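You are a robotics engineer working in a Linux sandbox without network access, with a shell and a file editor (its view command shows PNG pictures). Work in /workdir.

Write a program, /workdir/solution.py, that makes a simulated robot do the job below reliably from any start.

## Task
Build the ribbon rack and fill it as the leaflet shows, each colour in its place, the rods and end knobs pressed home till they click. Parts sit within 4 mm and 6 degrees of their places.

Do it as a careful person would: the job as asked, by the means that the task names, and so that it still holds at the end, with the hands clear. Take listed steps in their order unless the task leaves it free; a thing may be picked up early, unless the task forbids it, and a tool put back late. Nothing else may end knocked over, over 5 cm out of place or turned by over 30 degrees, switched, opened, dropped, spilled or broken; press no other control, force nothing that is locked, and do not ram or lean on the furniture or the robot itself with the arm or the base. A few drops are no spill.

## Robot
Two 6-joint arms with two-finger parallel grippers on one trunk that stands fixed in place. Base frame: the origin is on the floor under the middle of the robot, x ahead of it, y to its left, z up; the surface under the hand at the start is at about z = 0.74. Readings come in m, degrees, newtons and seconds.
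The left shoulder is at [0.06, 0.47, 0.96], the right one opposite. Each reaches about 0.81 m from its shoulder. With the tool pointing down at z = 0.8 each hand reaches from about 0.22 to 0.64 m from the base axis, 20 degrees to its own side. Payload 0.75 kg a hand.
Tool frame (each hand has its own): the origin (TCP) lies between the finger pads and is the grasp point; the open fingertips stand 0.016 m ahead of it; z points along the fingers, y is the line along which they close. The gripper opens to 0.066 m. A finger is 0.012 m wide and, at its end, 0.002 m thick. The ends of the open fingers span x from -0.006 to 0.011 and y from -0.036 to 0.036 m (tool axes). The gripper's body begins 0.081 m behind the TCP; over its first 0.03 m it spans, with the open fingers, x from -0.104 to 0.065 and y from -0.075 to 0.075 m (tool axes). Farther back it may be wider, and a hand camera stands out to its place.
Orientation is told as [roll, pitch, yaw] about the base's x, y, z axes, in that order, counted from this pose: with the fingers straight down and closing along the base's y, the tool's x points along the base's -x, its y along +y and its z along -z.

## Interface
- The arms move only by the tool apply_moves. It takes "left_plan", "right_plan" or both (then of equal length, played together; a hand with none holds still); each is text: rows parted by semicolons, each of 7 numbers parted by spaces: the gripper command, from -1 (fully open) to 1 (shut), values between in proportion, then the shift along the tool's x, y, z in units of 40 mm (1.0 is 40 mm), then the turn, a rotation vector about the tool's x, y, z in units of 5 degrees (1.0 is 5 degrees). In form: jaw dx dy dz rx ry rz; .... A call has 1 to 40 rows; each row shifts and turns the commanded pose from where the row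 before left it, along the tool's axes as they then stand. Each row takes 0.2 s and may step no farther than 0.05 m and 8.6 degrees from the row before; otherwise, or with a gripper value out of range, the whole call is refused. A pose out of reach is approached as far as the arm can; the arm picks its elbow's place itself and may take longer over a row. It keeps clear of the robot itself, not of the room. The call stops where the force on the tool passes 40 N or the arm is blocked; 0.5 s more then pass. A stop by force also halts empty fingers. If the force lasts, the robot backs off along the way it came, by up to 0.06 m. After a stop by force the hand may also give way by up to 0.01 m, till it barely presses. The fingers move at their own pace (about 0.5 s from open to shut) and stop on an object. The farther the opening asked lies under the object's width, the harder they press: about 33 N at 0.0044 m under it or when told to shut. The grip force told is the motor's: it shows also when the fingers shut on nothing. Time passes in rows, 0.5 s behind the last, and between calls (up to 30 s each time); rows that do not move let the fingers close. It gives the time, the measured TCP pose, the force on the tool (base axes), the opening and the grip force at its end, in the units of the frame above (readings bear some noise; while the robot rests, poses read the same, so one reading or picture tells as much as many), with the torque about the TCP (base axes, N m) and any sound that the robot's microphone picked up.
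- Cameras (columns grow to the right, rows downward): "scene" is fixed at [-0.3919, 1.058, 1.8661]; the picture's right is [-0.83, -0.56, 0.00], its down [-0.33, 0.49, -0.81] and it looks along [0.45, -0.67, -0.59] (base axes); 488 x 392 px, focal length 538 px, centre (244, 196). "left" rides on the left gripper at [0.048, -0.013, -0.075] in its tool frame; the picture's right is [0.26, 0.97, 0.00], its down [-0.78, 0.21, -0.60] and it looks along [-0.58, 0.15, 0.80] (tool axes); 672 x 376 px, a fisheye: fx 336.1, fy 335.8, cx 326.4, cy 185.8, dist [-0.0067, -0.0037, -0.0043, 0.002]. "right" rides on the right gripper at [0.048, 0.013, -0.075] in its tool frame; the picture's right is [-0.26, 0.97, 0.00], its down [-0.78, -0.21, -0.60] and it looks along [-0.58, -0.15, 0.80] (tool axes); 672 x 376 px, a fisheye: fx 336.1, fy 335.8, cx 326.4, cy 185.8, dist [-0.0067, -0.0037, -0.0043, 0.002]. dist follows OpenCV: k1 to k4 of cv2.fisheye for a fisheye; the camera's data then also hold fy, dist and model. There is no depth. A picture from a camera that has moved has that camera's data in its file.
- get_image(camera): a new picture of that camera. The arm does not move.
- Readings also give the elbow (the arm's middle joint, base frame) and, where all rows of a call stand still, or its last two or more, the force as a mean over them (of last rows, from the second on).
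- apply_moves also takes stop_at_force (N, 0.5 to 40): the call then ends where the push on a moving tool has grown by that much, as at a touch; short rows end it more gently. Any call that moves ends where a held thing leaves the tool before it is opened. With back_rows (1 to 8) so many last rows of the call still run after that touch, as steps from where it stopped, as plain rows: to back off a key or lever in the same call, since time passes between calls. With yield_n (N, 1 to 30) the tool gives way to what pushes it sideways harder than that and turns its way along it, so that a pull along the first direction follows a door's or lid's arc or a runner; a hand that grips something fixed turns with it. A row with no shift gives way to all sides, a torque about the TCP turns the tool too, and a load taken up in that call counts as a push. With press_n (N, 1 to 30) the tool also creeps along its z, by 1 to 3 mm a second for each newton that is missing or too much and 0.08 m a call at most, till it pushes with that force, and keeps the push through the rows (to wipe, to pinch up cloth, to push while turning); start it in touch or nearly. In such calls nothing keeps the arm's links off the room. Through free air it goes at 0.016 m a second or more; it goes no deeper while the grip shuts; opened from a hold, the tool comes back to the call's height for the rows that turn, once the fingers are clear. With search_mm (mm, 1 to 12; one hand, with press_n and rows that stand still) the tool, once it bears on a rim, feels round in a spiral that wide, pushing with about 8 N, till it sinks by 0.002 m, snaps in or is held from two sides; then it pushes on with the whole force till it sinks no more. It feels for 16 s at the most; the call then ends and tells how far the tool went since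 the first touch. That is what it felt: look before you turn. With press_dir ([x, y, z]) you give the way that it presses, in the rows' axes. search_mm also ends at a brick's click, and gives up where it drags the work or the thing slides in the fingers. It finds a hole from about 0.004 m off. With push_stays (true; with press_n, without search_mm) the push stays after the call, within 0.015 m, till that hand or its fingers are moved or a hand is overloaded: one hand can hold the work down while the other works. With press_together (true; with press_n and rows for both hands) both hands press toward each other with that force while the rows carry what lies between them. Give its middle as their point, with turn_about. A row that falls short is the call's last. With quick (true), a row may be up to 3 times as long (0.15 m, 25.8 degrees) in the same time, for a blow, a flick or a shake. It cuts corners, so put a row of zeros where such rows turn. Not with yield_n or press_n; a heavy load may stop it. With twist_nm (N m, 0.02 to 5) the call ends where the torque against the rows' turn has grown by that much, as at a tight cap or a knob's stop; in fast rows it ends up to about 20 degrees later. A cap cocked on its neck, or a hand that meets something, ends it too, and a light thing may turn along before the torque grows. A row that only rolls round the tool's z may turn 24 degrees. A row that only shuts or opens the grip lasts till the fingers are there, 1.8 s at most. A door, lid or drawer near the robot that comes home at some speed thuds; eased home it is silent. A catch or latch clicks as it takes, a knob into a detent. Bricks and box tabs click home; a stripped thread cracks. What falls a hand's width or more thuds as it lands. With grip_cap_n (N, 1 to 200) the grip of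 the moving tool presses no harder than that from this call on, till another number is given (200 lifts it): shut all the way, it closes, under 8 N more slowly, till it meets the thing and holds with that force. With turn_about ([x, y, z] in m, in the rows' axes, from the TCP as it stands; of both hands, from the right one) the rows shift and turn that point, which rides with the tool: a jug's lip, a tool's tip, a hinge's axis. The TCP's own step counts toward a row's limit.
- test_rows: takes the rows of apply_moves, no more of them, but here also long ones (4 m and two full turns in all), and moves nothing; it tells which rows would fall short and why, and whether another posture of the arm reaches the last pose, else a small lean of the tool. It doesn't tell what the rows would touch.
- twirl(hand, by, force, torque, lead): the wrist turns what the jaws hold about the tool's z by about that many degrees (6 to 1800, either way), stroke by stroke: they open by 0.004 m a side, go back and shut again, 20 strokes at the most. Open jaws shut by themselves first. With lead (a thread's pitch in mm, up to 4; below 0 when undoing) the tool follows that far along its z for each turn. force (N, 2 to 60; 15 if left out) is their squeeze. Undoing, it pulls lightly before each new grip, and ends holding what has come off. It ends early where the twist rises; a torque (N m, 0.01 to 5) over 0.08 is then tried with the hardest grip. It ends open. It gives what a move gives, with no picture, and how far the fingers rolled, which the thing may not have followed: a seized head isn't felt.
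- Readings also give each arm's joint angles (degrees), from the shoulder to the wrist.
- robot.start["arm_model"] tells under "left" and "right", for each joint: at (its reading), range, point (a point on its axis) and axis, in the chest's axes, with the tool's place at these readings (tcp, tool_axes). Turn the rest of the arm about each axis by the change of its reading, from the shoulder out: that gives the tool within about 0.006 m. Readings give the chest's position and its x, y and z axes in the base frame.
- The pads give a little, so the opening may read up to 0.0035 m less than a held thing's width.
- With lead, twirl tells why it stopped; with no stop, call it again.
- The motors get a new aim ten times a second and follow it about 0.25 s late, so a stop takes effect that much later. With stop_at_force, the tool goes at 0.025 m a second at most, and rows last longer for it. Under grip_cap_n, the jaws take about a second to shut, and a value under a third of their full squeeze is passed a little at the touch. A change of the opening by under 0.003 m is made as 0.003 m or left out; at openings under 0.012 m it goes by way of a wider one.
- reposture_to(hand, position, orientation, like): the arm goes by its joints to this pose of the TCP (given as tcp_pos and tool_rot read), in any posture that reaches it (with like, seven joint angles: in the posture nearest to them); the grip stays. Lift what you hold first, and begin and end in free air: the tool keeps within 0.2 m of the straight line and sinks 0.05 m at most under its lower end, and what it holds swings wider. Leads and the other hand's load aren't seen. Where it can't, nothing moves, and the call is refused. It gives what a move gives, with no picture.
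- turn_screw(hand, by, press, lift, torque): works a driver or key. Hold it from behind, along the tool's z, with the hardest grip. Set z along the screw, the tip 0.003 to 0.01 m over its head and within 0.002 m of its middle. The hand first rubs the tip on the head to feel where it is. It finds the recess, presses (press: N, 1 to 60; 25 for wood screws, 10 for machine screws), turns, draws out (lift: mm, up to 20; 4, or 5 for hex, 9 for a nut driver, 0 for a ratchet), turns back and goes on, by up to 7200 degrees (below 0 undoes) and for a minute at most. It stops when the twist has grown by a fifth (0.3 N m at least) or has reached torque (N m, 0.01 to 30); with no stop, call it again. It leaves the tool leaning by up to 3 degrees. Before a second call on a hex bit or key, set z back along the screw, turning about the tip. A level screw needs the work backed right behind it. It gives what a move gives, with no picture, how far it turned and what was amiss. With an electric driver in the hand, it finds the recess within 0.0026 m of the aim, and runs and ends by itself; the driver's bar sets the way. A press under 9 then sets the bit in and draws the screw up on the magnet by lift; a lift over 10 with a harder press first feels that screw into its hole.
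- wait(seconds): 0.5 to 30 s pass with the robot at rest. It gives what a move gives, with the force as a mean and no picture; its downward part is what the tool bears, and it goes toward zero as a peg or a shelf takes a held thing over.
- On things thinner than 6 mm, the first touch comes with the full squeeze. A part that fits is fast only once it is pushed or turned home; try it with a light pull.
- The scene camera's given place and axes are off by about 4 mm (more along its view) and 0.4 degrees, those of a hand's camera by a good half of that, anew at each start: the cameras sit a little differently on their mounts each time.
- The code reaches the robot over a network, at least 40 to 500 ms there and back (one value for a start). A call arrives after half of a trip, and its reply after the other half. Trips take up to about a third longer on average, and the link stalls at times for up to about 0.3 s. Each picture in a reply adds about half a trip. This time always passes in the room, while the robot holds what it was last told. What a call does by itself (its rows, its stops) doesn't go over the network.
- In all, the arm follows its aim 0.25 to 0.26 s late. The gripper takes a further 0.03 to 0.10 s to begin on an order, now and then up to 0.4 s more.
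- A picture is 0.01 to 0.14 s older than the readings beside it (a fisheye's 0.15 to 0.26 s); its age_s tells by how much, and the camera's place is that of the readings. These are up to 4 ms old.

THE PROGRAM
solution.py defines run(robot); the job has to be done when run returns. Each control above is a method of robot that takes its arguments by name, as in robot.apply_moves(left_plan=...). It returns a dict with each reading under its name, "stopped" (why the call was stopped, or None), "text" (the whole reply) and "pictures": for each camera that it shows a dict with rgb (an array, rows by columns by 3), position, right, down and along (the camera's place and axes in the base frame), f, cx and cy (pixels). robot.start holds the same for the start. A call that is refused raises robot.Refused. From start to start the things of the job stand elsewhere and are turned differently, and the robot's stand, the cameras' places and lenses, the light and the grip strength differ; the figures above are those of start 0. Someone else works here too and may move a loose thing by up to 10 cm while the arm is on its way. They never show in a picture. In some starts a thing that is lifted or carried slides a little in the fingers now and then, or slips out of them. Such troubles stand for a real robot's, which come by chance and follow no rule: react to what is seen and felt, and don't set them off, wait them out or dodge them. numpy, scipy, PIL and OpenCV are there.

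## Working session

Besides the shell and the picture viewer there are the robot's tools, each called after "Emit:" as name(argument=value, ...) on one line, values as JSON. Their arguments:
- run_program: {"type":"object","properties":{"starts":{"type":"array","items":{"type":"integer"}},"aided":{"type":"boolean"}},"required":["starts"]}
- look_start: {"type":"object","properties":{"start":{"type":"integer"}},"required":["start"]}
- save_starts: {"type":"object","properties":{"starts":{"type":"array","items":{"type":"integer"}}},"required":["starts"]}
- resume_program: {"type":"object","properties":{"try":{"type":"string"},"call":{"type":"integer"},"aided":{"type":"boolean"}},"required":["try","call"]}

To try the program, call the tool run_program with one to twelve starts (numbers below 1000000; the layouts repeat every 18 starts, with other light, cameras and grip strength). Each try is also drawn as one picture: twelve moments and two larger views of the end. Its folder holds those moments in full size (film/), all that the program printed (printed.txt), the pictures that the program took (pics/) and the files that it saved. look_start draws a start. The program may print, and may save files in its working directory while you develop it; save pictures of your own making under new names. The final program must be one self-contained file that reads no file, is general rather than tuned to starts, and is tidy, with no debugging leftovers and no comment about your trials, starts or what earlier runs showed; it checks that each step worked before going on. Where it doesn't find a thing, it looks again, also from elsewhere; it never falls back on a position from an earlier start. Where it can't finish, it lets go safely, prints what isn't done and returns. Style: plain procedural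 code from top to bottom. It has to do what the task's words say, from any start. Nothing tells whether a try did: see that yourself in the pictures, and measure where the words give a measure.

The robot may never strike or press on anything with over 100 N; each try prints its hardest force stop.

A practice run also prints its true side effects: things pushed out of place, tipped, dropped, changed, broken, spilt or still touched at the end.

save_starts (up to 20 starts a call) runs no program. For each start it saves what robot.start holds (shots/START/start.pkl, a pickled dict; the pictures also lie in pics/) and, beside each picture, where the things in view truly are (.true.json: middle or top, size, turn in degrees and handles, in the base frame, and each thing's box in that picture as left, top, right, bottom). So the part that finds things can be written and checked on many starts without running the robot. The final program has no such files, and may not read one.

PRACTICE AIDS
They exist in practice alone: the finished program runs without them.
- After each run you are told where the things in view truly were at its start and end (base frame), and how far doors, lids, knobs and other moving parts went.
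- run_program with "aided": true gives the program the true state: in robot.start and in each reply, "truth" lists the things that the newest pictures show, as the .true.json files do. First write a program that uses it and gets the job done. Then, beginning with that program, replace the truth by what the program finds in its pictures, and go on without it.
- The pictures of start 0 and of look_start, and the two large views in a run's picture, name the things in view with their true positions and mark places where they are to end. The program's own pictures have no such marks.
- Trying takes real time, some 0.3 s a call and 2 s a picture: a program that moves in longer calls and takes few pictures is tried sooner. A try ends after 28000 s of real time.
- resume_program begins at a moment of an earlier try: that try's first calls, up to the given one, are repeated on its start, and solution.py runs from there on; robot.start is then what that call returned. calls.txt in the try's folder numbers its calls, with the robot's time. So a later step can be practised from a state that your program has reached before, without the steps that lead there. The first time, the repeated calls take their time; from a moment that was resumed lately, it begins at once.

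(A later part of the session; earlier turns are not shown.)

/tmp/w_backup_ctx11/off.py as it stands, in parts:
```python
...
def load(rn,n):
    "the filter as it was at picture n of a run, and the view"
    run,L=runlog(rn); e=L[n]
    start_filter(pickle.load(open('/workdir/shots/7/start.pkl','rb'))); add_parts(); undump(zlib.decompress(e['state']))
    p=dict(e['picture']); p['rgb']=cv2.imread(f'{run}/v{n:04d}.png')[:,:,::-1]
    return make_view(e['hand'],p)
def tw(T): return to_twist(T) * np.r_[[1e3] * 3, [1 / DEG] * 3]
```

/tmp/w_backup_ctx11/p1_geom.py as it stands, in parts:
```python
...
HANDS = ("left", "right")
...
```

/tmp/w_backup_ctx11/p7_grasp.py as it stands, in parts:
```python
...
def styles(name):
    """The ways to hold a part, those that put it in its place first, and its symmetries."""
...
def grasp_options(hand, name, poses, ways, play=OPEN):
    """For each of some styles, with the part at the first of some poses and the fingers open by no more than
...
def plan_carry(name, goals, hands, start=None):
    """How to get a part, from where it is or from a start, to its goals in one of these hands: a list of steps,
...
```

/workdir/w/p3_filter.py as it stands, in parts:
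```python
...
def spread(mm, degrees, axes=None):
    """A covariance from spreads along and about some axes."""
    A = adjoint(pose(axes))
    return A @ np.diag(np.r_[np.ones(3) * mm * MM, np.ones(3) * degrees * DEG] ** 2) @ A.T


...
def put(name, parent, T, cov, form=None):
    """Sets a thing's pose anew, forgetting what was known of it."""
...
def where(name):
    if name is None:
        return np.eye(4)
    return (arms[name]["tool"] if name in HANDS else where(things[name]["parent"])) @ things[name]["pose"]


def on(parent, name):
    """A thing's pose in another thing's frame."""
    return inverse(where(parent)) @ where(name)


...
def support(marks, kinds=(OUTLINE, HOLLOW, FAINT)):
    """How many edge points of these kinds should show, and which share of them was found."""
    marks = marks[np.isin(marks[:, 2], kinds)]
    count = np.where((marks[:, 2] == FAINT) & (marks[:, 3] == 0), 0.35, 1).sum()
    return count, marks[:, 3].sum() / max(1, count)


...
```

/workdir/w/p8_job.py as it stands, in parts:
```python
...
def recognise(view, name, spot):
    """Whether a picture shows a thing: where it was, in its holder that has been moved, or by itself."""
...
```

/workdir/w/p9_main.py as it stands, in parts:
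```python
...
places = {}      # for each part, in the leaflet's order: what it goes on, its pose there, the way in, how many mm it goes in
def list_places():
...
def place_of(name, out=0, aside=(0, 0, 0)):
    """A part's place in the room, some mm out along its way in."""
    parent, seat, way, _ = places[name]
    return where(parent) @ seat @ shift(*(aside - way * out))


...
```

View /workdir/w/a.png

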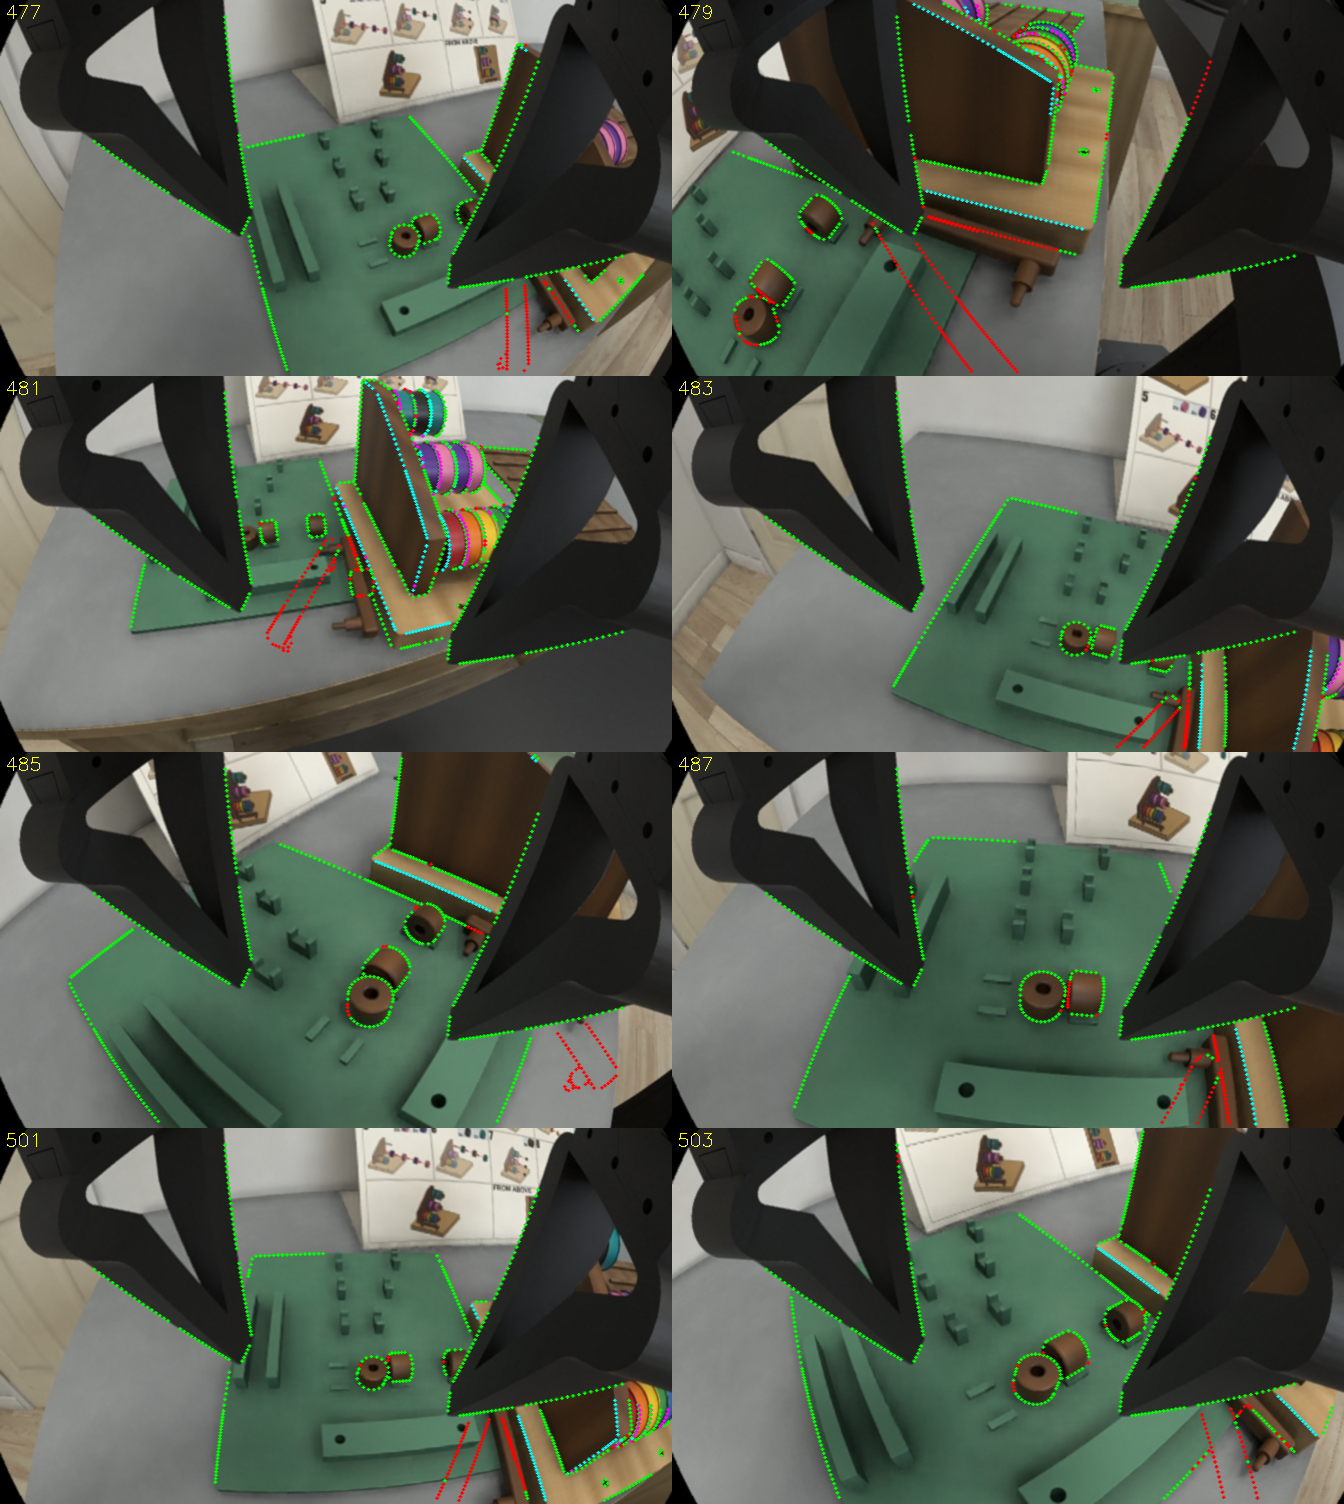

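```bash
cd /workdir/w; cat > t48.py <<'EOF'
from off import *
v=load('029_start267',479); print(recognise(v,'bar',np.array([.33,.04,.76])),tw(where('bar')).round(),where('bar')[:3,:3].round(2).T,support(v['marks']['bar']))
list_places(); put('knob 1','rod 1',places['knob 1'][1],spread(1,1))
print(tw(on('base','bar')).round())
ways=styles('bar')[0]
for h in HANDS: print(h,[round(float(w['merit']),2) for w in grasp_options(h,'bar',[where('bar')],ways)])
s,r=plan_carry('bar',[place_of('bar')],['right']); print(r,[(a,round(b['merit'],2)) for a,b,_,_ in s])
EOF
python3 t48.py; L=$(ls -d ../runs/029_start267*)/log.txt; sed -n '/== surveyed/,/== based/p' $L | cut -c1-170 | sed -E 's/ (s[0-9]+|rod[0-9]|knob[0-9]):[0-9.\/]+//g' | grep -v " t[0-9]* n" | head -20; for s in 260 274; do L=$(ls -d ../runs/029_start$s*)/log.txt; grep -B6 "TROUBLE" $L | cut -c1-200 | sed -E 's/ (s[0-9]+|rod[0-9]|knob[0-9]):[0-9.\/]+//g'; done
```

```text
False [333.  60. 773.  -0.   1.  51.] [[ 0.63  0.78 -0.01]
 [-0.78  0.63  0.  ]
 [ 0.01  0.01  1.  ]] (np.float64(65.8), np.float64(0.5167173252279635))
[-55. 175.   5.  -0.   1.  55.]
left [0.9, 0.81, 0.35, -0.11, 0.8, -1.0, 0.41, 0.71, 0.37, -1.0, -1.0, -0.22, 0.32, -0.89, 0.51, -1.0, -1.0, -1.0, -1.0, -1.0, -1.0, -1.0, -1.0, -1.0, -1.0, -1.0, -1.0, -1.0, -1.0, -1.0, -1.0, -1.0, -1.0, -1.0, -1.0, -1.0, -1.0, -1.0, -1.0]
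right [-0.3, -0.9, -0.81, -0.59, 0.19, -1.0, 0.17, -0.13, -0.82, -1.0, -1.0, -0.89, -0.9, 0.1, 0.25, -1.0, -1.0, -1.0, -1.0, -1.0, -1.0, -1.0, -1.0, -1.0, -1.0, -1.0, -1.0, -1.0, -1.0, -1.0, -1.0, -1.0, -1.0, -1.0, -1.0, -1.0, -1.0, -1.0, -1.0]
True [('left', np.float64(0.32)), ('right', np.float64(0.22))]
== surveyed call 21
   slide right 6 of 6 [ 39.  97.   0.   0. 150.   0.]
  #24 r see mat:10/1.00 tray:30/0.97 base:155/1.00
  #26 r see base:180/1.00
  #30 r see try base 5 [ 397. -112.  767.   -1.   -1.    3.] base:164/0.68 bar:24/1.00
   drag [ 30.8 101.1   0.9   6.6 151.1   0.4] short [-8.4  3.2  1.2  0.7  0.6 -3.3] base [ 396.9 -111.9  767.    -0.7   -0.6    3.5] T [0.18, -0.14, 0.69] gap 26.9
  #32 r see try base 5 [ 381. -103.  768.   -0.   -0.    5.] base:153/0.70 bar:35/0.94
   drag [ 37.1  96.9  -1.   15.  151.4  -0.1] short [-0.3 -2.9 -0.2  0.   0.3 -4.6] base [ 380.5 -103.   768.2   -0.    -0.3    4.6] T [0.08, -0.09, 0.75] gap 28.1
   release [ 36.9  97.2  -0.7   1.2 150.    0.3] gap 25.7
  #36 r see mat:7/0.86 tray:17/1.00 base:177/1.00 bar:47/0.02 up:6/0.83
   slide left 3 of 3 [ 39.  97.   0.   0. 150.   0.]
  #39 l see mat:7/1.00 base:129/1.00 up:12/0.92
  #41 l see base:131/0.82 bar:110/0.04
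  #45 l see try base 5 [ 379. -116.  768.    0.    0.   -3.] base:102/0.98 up:8/1.00 bar:59/0.07
   drag [ 34.8  97.4  -1.8  11.6 149.6  -1.4] short [-13.9   9.6   0.1  -0.1  -0.2  -7.3] base [ 378.9 -116.1  767.9    0.1    0.2   -2.7] T [0.15, 0.06, 0.65] gap 27.6
   release [ 34.   97.3  -1.3   0.6 150.1   0.1] gap 25.7
  #49 l see base:128/0.83 bar:108/0.03
  #51 r see tray:69/0.97 base:157/0.82 up:17/1.00
  #54 r see mat:11/1.00 tray:72/1.00 base:176/1.00 bar:28/0.21
== based call 54
  #557 r see up:75/0.92
   placed knob 3 38/0.95 [ 0.2  1.1  0.1 -0.4 -0.  -0.3] base [413.1 -44.3 768.2   0.   -0.   -7. ]
== done knob 3 call 557
step left bar merit 0.22 G [-13.  17.   0. -84.  39. -39.] q [  4.  23. 143.  70.  42. 159.]
  #558   left hand out of reach, approached as far as the arm can: row 12 (row 12: joint 6 at its end (1 is at the shoulder); short by 0.01 m and 2.0 degrees)
  #558 l t986 n14 at [298. 365. 862.] err [ 7.7 -5.  44.8  0.5  0.6  1.5] F [2.7, -1.4, -2.5] gap 23.0 g 0.1
TROUBLE bar the left hand has not got where it should
  #578 r see f1:74/0.84 mat:9/1.00 up:76/0.63
   placed knob 3 38/0.89 [ 0.5  0.3  0.  -0.1 -0.  -0.2] base [418.4 -55.7 768.4   0.1   0.1  -5.8]
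== done knob 3 call 578
step left bar merit 0.51 G [   0.   62.    6.  110. -110.   30.] q [ 20.  18. 142.  93.  26.  36.]
  #579 l t917 n27 at [317. 312. 833.] err [ 0.4 -2.6 -0.6 -0.3  0.2  0.4] F [4.9, -1.2, -3.8] gap 31.1 g 0.0
  #580 l see bar:52/0.60
TROUBLE bar the bar is not where it was
```

```bash
cd /workdir/w && ls && wc -l p*_*.py harness.py full.py && cat build.py && cat harness.py && cat full.py
```

```text
a.png
a1.png
b.png
ba.py
ba7.pkl
build.py
c.png
cal1.py
cal2.py
cal3.py
crop.py
dev.py
e1.py
e2.py
e3.py
e4.py
ed.py
fing.py
full.py
geo.py
h1.pkl
h2.pkl
harness.py
j.py
j2.py
k.py
k2.py
k3.py
kin.py
lay.py
mont.py
mounts.pkl
o2.txt
off.py
ov.py
p1_geom.py
p2_shapes.py
p3_filter.py
p4_find.py
p5_move.py
p6_plan.py
p7_grasp.py
p8_job.py
p9_main.py
plot.py
sh.py
show.py
t1.py
t10.py
t11.py
t12.py
t13.py
t14.py
t15.py
t16.py
t17.py
t18.py
t19.py
t2.py
t20.py
t21.py
t22.py
t23.py
t24.py
t25.py
t26.py
t3.py
t30.py
t31.py
t32.py
t33.py
t34.py
t35.py
t36.py
t37.py
t38.py
t39.py
t4.py
t40.py
t41.py
t42.py
t43.py
t44.py
t45.py
t46.py
t47.py
t48.py
t5.py
t6.py
t7.py
t8.py
t9.py
tints.pkl
tx.py
vis0.py
w0.pkl
w1.pkl
x1.py
x10.py
x11.py
x12.py
x13.py
x2.py
x3.py
x4.py
x5.py
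x6.py
x7.py
x8.py
x9.py
z.py
z2.py
   148 p1_geom.py
   194 p2_shapes.py
   529 p3_filter.py
   323 p4_find.py
   205 p5_move.py
   166 p6_plan.py
   185 p7_grasp.py
   248 p8_job.py
   416 p9_main.py
    65 harness.py
     2 full.py
  2481 total
"""build.py EXP [RUN CALL]: dev build of solution.py"""
import sys,glob,base64,zlib
s=''.join(open(f).read() for f in sorted(glob.glob('/workdir/w/p[1-9]_*.py')))+open('/workdir/w/harness.py').read()
st='None'
if len(sys.argv)>2:
    run=glob.glob(f'/workdir/runs/{sys.argv[2]}*')[0]
    st=repr(base64.b64encode(zlib.compress(open(f'{run}/state{sys.argv[3]}.pkl','rb').read())))+f'\nCALL0 = {sys.argv[3]}'
s+=f'STATE = {st}\n'+open(f'/workdir/w/{sys.argv[1]}.py').read()
compile(s,'s','exec'); open('/workdir/solution.py','w').write(s)


# ---------------------------------------------------------------- dev harness
import pickle, time, traceback, base64, zlib
np.set_printoptions(precision=2, suppress=True, linewidth=200)
LOG, TXT = [], open('log.txt', 'w')
def log(*a): print(*a, file=TXT, flush=True)
def tw(T): return to_twist(T) * np.r_[[1e3] * 3, [1 / DEG] * 3]
def wtw(A, B):
    "B relative to A, in room axes"
    return np.r_[(B[:3, 3] - A[:3, 3]) * 1e3, rotation_vector(B[:3, :3] @ A[:3, :3].T) / DEG]
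def sup(view): return ' '.join(f"{n.replace('finger','f').replace('spool ','s').replace(' ','').replace('left','').replace('right','')}:{c:.0f}/{s:.2f}" for n,m in view['marks'].items() for c,s in [support(m)] if 'finger' not in n or s<0.85)
def dump():
    return pickle.dumps(({n: {k: v for k, v in t.items() if k != 'shape'} | {'colour': t['shape'] and t['shape']['colour']} for n, t in things.items()}, arms, {k: v for k, v in world.items() if k not in ('robot', 'reply')}))
def undump(b):
    T, A, W = pickle.loads(b)
    new = np.concatenate([np.r_[things[n]['at']] for n in T] + [np.r_[arms[h]['at']] for h in A]); old = np.concatenate([np.r_[t.pop('at')] for t in list(T.values()) + list(A.values())])
    C = np.zeros_like(world['cov']); C[np.ix_(new, new)] = W['cov'][np.ix_(old, old)]; W['cov'] = C
    for n, t in T.items():
        c = t.pop('colour'); things[n].update(t)
        if c: things[n]['shape']['colour'] = c
    for h in A: arms[h].update(A[h])
    world.update(W)
class Rec:
    def __init__(s, robot): s.robot = robot; s.start = robot.start; s.Refused = robot.Refused; s.n = CALL0; s.p = 0
    def __getattr__(s, name):
        def f(**kw):
            r = getattr(s.robot, name)(**kw); s.n += 1
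            if name == 'get_image':
                p = dict(r['pictures'][kw['camera']]); cv2.imwrite(f'v{s.n:04d}.png', p.pop('rgb')[:, :, ::-1])
                LOG.append(dict(n=s.n, name=name, hand=kw['camera'], picture=p, truth=r.get('truth')))
            else:
                LOG.append(dict(n=s.n, name=name, kw=kw, reply={k: v for k, v in r.items() if k != 'pictures'}, aim={h: arms[h]['aim'] for h in HANDS}, ways={h: arms[h]['ways'] for h in HANDS}))
                snd = [l for l in r['text'].split('\n') if 'sound' in l.lower() or 'hear' in l.lower()]
                snd += [l for l in r['text'].split('\n') if 'out of reach' in l]
                if snd or r['stopped']: log('  #%d' % s.n, 'STOP' if r['stopped'] else '', r['stopped'] or '', *snd)
            return r
        return f
CALL0 = 0
_make_view, _follow, _drive, _try_poses = make_view, follow, drive, try_poses
def make_view(hand, picture):
    v = _make_view(hand, picture); v['log'] = LOG[-1]; v['log']['state'] = zlib.compress(dump(), 1) if KEEP else None; return v
KEEP = True
def follow(views, names):
    r = _follow(views, names)
    for view in views: view['log']['marks'] = view['marks']; view['log']['names'] = list(names); log('  #%d' % view['log']['n'], view['hand'][0], 'see', sup(view))
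    return r
def try_poses(view, name, candidates, cov):
    r = _try_poses(view, name, candidates, cov); view['log']['marks'] = view['marks']; log('  #%d' % view['log']['n'], view['hand'][0], 'see try', name, len(candidates), tw(where(name)).round(), sup(view)); return r
def drive(paths, *a, **k):
    _drive(paths, *a, **k); r = world['reply']
    for h, p in paths.items():
        log('  #%d' % world['robot'].n, h[0], 't%.0f' % r['clock'], 'n%d' % len(p), 'at', (where(h)[:3, 3] * 1e3).round(0), 'err', wtw(p[-1], where(h)).round(1) if p else '', 'F', r[h + '_wrist_force'], 'gap %.1f' % (r[h + '_finger_gap'] * 1e3), 'g', r[h + '_grip_force'])
def mark(tag):
    n = world['robot'].n; log('==', tag, 'call', n); open(f'state{n}.pkl', 'wb').write(dump())
def run(robot):
    t = time.time(); robot = Rec(robot)
    try:
        start_arms(robot); add_parts()
        if STATE: undump(zlib.decompress(base64.b64decode(STATE))); take_reply(robot.start)
        main()
    except Exception:
        log(traceback.format_exc()); print(traceback.format_exc()[-600:])
    finally:
        mark('end'); pickle.dump(LOG, open('log.pkl', 'wb')); print('calls', robot.n, 'real %.0f' % (time.time() - t))
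def main():
    job()
```

```bash
cd /workdir/w && cat p8_job.py
```

```text
# ---------------------------------------------------------------- looking round

def nearest_hand(point):
    """The hand that looks at a point best: an empty one, and the nearer."""
    return min(HANDS, key=lambda hand: np.linalg.norm(shoulder(hand) - point) + 0.3 * bool(held_by(hand)))


def view_of(point, distance, swung=0, hand=None):
    """Takes a picture of a point from above. Gives it unfitted."""
    hand = hand or nearest_hand(point)
    clear_way(hand, gaze(point, distance, bearing(hand, point) + swung, 35))
    T = plan_gaze(hand, point, distance, bearing(hand, point) + swung, 35)
    travel({hand: T}, {} if held_by(hand) else {hand: OPEN})
    return snap(hand)


def survey():
    """Finds the mat, the tray and the base, and reads the spools' colours."""
    spots = {"left": np.array([0.45, 0.26, TABLE]), "right": np.array([0.45, -0.38, TABLE])}
    for number, (azimuth, slant) in enumerate(((0, 27), (-25, 35), (25, 35), (0, 15), (-45, 40), (45, 40))):
        if number >= 3 and not lost("mat") and not lost("tray") and all(things[name]["sure"] for name in SPOOLS):
            break
        travel({hand: gaze(spots[hand], 0.42, azimuth, slant) for hand in HANDS})
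        for hand, name, middle in (("left", "mat", -0.1 * Y), ("right", "tray", 0 * Y)):
            view = snap(hand)
            if seen(follow([view], [name]), name, 0.7, 30) or find_holder(view, name, spots[hand] - middle, range(-30, 31, 5)):
                spots[hand] = apply(where(name), middle)
                if name == "tray":
                    read_colours(view)
    if lost("mat") or lost("tray"):
        raise Trouble("the mat or the tray is not in sight")
    world["middle"] = (apply(where("mat"), -0.0965 * Y) + where("tray")[:3, 3]) / 2
    put("stand", None, pose(None, world["middle"]), spread(0, 0))
    things["base"]["pose"] = pose(None, world["middle"])
    things["bar"]["pose"] = where("mat") @ shift(*BAR_HOME)
    locate("base")
    compare_arms()
    locate("bar")


def compare_arms(mm=0):
    """Lets both hands find the base, which tells how the arms stand to each other, be it some mm otherwise
    than reckoned."""
    for hand, name in (("left", "mat"), ("right", "tray")):
        at = arms[hand]["at"]
        world["cov"][at, at][10:13, 10:13] += np.eye(3) * (mm * MM) ** 2
        unsettle(name, mm, 0)
    for hand in sorted(HANDS, key=lambda hand: hand != nearest_hand(where("base")[:3, 3])):
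        for swung in (0, 25, -25):
            spot = where("base")[:3, 3]
            if find_holder(view_of(spot, 0.33, swung, hand), "base", spot, heading(where("base")) + np.arange(-10, 11, 5)):
                break


def recognise(view, name, spot):
    """Whether a picture shows a thing: where it was, in its holder that has been moved, or by itself."""
    carrier = root(name)
    follow([view], [name])
    if carrier in HOLDERS and (lost(name) or agreement(view["marks"], carrier)[1] < 0.7 or carrier not in view["marks"]):
        bare = carrier == "base" and family("base") == ["base"]
        yaws = range(0, 180, 6) if bare else heading(where(carrier)) + np.arange(-45, 46, 5)
        if not find_holder(view, carrier, spot + where(carrier)[:3, 3] - where(name)[:3, 3], yaws):
            return False
    followed = not lost(name) and seen(view["marks"], name, 0.7, 10)
    if name in HOLDERS or (followed and carrier in HOLDERS):
        return True
    found = find_loose(view, name, spot, followed)
    if found and name in KNOBS:
        tell_ends(view, name)
    return found


def locate(name, aside=0):
    """Finds a thing: looks where it last was, from several sides, and then all over the table. All views are
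    swung aside by some degrees."""
    last = where(name)[:3, 3]
    last = np.array([np.clip(last[0], 0.3, 0.62), last[1], min(last[2], TABLE + 0.03)])
    others = sorted((world["middle"] + [x, y, 0] for x in (-0.08, 0.1) for y in (-0.5, -0.3, -0.1, 0.1, 0.3, 0.5)),
                    key=lambda spot: np.linalg.norm(spot - last))
    big = name in HOLDERS or name == "upright"
    for spot, swung in [(last, 0), (last, 40), (last, -40)] + [(spot, 0) for spot in others]:
        if not recognise(view_of(spot, 0.38 if big else 0.3, swung + aside), name, spot):
            continue
        spot = where(name)[:3, 3]
        for swung in (-30, 30):
            if (recognise(view_of(spot, 0.33 if big else 0.2, swung + aside), name, spot)
                    and np.linalg.norm(where(name)[:3, 3] - spot) < 0.02):
                return
    raise Trouble(f"the {name} is not in sight")


# ---------------------------------------------------------------- placing the base
# The base is drawn over the table, till both arms reach all of the rack.

BRIDGE = BASE_SIZE[1] - SLOT_Y - SLOT_HALF
DRAG, DRAG_RADIUS = 8.0, 0.09      # the base's friction in N, and its lever about the middle
PINCH_TWIST = 27                   # by so many degrees the fingers turn on the base before it turns with them


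def rack_ease(B):
    """How easily the arms reach the farthest places of a rack whose base lies at B, and the nearest past the slab."""
    needs = [("left", [tool_pose((0.026, 0.075, 0.09), 0, lean) for lean in (15, 30, 45)])]
    for x, z in ((-0.058, 0.045), (0.087, 0.115)):
        needs.append(("left", [tool_pose((x, 0.097, z), yaw, lean) for yaw in (-60, -75, -90) for lean in (45, 55)]))
        needs.append(("right", [pose(turn(Y, -roll), (x, 0.046, z)) @ tool_pose((0, 0, 0), 90, 22) for roll in (0, 20, 40)]))
    nearest = apply(B, np.array([BAR_X, BAR_Y - BAR_LEGS, 0]) * MM)[0] / MM
    return min([nearest - 230] + [max(ease(hand, B @ T) for T in poses) for hand, poses in needs])


def level_pose(x, y, yaw):
    return pose(turn(Z, yaw), [x, y, TABLE + BASE_SIZE[2] * MM])


def slide_path(corners):
    """Poses of the base, close together, along a line through some (x, y, yaw)."""
    path = []
    for a, b in zip(corners, corners[1:]):
        count = int(max(np.hypot(*np.subtract(b, a)[:2]) / 0.01, abs(b[2] - a[2]) / 5)) + 1
        path += [level_pose(*values) for values in np.linspace(a, b, count + 1)[1:]]
    return path


def plan_slide():
    """The way to a pose of the base at which the rack is in easy reach."""
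    B, middle = where("base"), world["middle"]
    here = np.array([B[0, 3], B[1, 3], heading(B)])
    points = skin(things["base"]["shape"])
    points = points[(points[:, 2] < -0.015) & (abs(points[:, :2]) > [0.115, 0.105]).any(1)]
    around = obstacles("base", family("left") + family("right"))

    def room(T):
        return clearance(apply(moved(T, Z * 0.002), points), around, 0.02, 0)

    goals = [(x, y, yaw) for x in middle[0] + np.arange(-0.085, 0.021, 0.015) for y in middle[1] + np.arange(-0.07, 0.071, 0.01)
             for yaw in range(-20, 21, 10)]
    worths = [min(rack_ease(level_pose(*goal)), 32) - 40 * np.hypot(*(goal - here)[:2]) - abs(goal[2]) / 10
              - abs(wrap(goal[2] - here[2])) / 20 - 1500 * max(0, 0.014 - room(level_pose(*goal))) for goal in goals]
    goal = np.array(goals[int(np.argmax(worths))])
    if 60 < here[2] - goal[2] or here[2] - goal[2] < -130:
        here[2] = here[2] % 360
    ways = [[here, goal]]
    ways += [[here, (x, y, here[2]), (x, y, goal[2]), goal] for x in middle[0] - np.array([0.03, 0.06])
             for y in middle[1] + np.arange(-0.03, 0.031, 0.01)]
    paths = [slide_path(corners) for corners in ways]
    return max(paths, key=lambda path: min(0.012, *map(room, path[2:] + path[-1:])) - len(path) * 2e-4)


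def bridge_grips():
    """The ways to pinch the strip between the base's slot and its edge."""
    middle = (SLOT_Y + SLOT_HALF + BASE_SIZE[1]) / 2
    return [style((SLOT_X + x, middle, -8), yaw, lean, 8, BRIDGE, abs(lean - 25) / 100 + abs(x) / 150, play=7)
            for lean in (-20, 0, 15, 30, 45) for yaw in (0, 180) for x in (0, -25, 25)]


def drag_to(hand, goal):
    """Draws the base a short way, leading by the force and the torque that its friction takes."""
    B, G = where("base"), on("base", hand)
    twist = to_twist(inverse(B) @ goal)
    drag = unit([twist[0], twist[1], twist[5] * DRAG_RADIUS]) * DRAG
    push_with(hand, B[:3, :2] @ drag[:2], B[:3, 3], Z * drag[2] * DRAG_RADIUS)
    arms[hand]["weight"] = 2
    hand_over("base", hand)
    try:
        drive({hand: [T @ G for T in line(B, goal, 6, 2.5)]}, rest=1, free=False)
    finally:
        push_with(hand)
        things["base"].update(parent=None, pose=where("base"))
    if not find_pinched(hand) or apart(where("base"), goal)[0] > 0.05:
        raise Trouble("the base has not followed the hand")
    log("   drag", tw(on("base", hand)).round(1), "short", tw(inverse(where("base")) @ goal).round(1), "base", tw(where("base")).round(1), "T", world["reply"][hand + "_wrist_torque"], "gap %.1f" % (arms[hand]["gap"] / MM))


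def find_pinched(hand):
    """Looks how the base has turned between the fingers."""
    B, pinch = where("base"), on("base", hand)[:3, 3]
    turned = [B @ pose(turn(Z, angle), pinch) @ pose(None, -pinch) for angle in (0, -7, 7, -14, 14)]
    things["base"]["lost"], view = True, snap(hand)
    try_poses(view, "base", [level_pose(*T[:2, 3], heading(T)) for T in turned], level(3, 3, 0.5, 0.5))
    return seen(view["marks"], "base", 0.65, 40)


def release_base(hand, way):
    """Turns the fingers square to the slot again, so that they cannot jam in it, and takes them out."""
    arms[hand]["weight"] = 0
    reset_aim(hand, arms[hand]["aim"], 1.5)
    for _ in range(3):
        G = pose(way["grasp"][:3, :3], on("base", hand)[:3, 3])
        drive({hand: line(where(hand), where("base") @ G, 6, 4)}, free=False)
        if arms[hand]["gap"] < way["width"] + MM:
            break
        find_pinched(hand)
    log("   release", tw(on("base", hand)).round(1), "gap %.1f" % (arms[hand]["gap"] / MM))
    grip(hand, max(way["opening"], arms[hand]["gap"] + 4 * MM))
    move(hand, where(hand) @ shift(0, 0, -45), 8)
    put("base", None, level_pose(*where("base")[:2, 3], heading(where("base"))), spread([2, 2, 0.1], [0.05, 0.05, 1]))


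def slide_base(path):
    """Draws the base along as much of a path as one hand can follow."""
    options, around = [], obstacles("base", family("left") + family("right"))
    yawed = np.cumsum([wrap(heading(B) - heading(A)) for A, B in zip([where("base")] + path, path)])
    for hand in HANDS:
        for way in bridge_grips():
            G, points = way["grasp"], hand_points(hand, way["opening"])
            tools = [B @ pose(turn(Z, np.clip(yaw, -PINCH_TWIST, PINCH_TWIST)) @ G[:3, :3], G[:3, 3]) for B, yaw in zip(path, yawed)]
            eases = np.minimum.accumulate([min(ease(hand, where("base") @ G @ shift(0, 0, -back)) for back in (0, 30))]
                                          + [min(ease(hand, T), ease(hand, B @ G)) for B, T in zip(path, tools)])
            count = 0
            while count < len(path) and eases[count + 1] > 8 and clearance(apply(tools[count], points), around) > 4 * MM:
                count += 1
            options.append((count + min(eases[count], 20) / 5 - 4 * way["cost"], count, hand, way))
    _, count, hand, way = max(options, key=lambda option: option[0])
    if count < 1:
        raise Trouble("no hand reaches the base's slot")
    log("   slide", hand, count, "of", len(path), tw(way["grasp"]).round())
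    make_room(OTHER[hand])
    travel({hand: raised(hand, where("base") @ way["grasp"], TABLE + 0.1)}, {hand: way["opening"]})
    for back in (28, 0):
        unsettle("base", 2, 1)
        marks = look(hand, ["base"])
        if not seen(marks, "base", 0.7, 30, [OUTLINE]) or not seen(marks, "base", 0.15, 30, [HOLLOW]):
            raise Trouble("the base is not where it was")
        move(hand, where("base") @ way["grasp"] @ shift(0, 0, -back), 15 if back else 6)
    try:
        grip(hand, 0, 4)
        if abs(arms[hand]["gap"] - way["width"] + MM) > 3 * MM:
            raise Trouble("the base is not between the fingers")
        for last in list(range(4, count - 1, 5)) + [count - 1]:
            drag_to(hand, path[last])
    finally:
        release_base(hand, way)
    for name in HOLDERS:
        unsettle(name, 3, 1)
    look(hand, ["base"])


def place_base():
    for attempt in range(8):
        if rack_ease(where("base")) > (22 if attempt < 3 else 14) and abs(heading(where("base"))) < 30:
            return
        try:
            slide_base(plan_slide())
        except Trouble as trouble:
            print(f"base: {trouble}")
            locate("base")
    raise Trouble("the base would not come within reach")
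```

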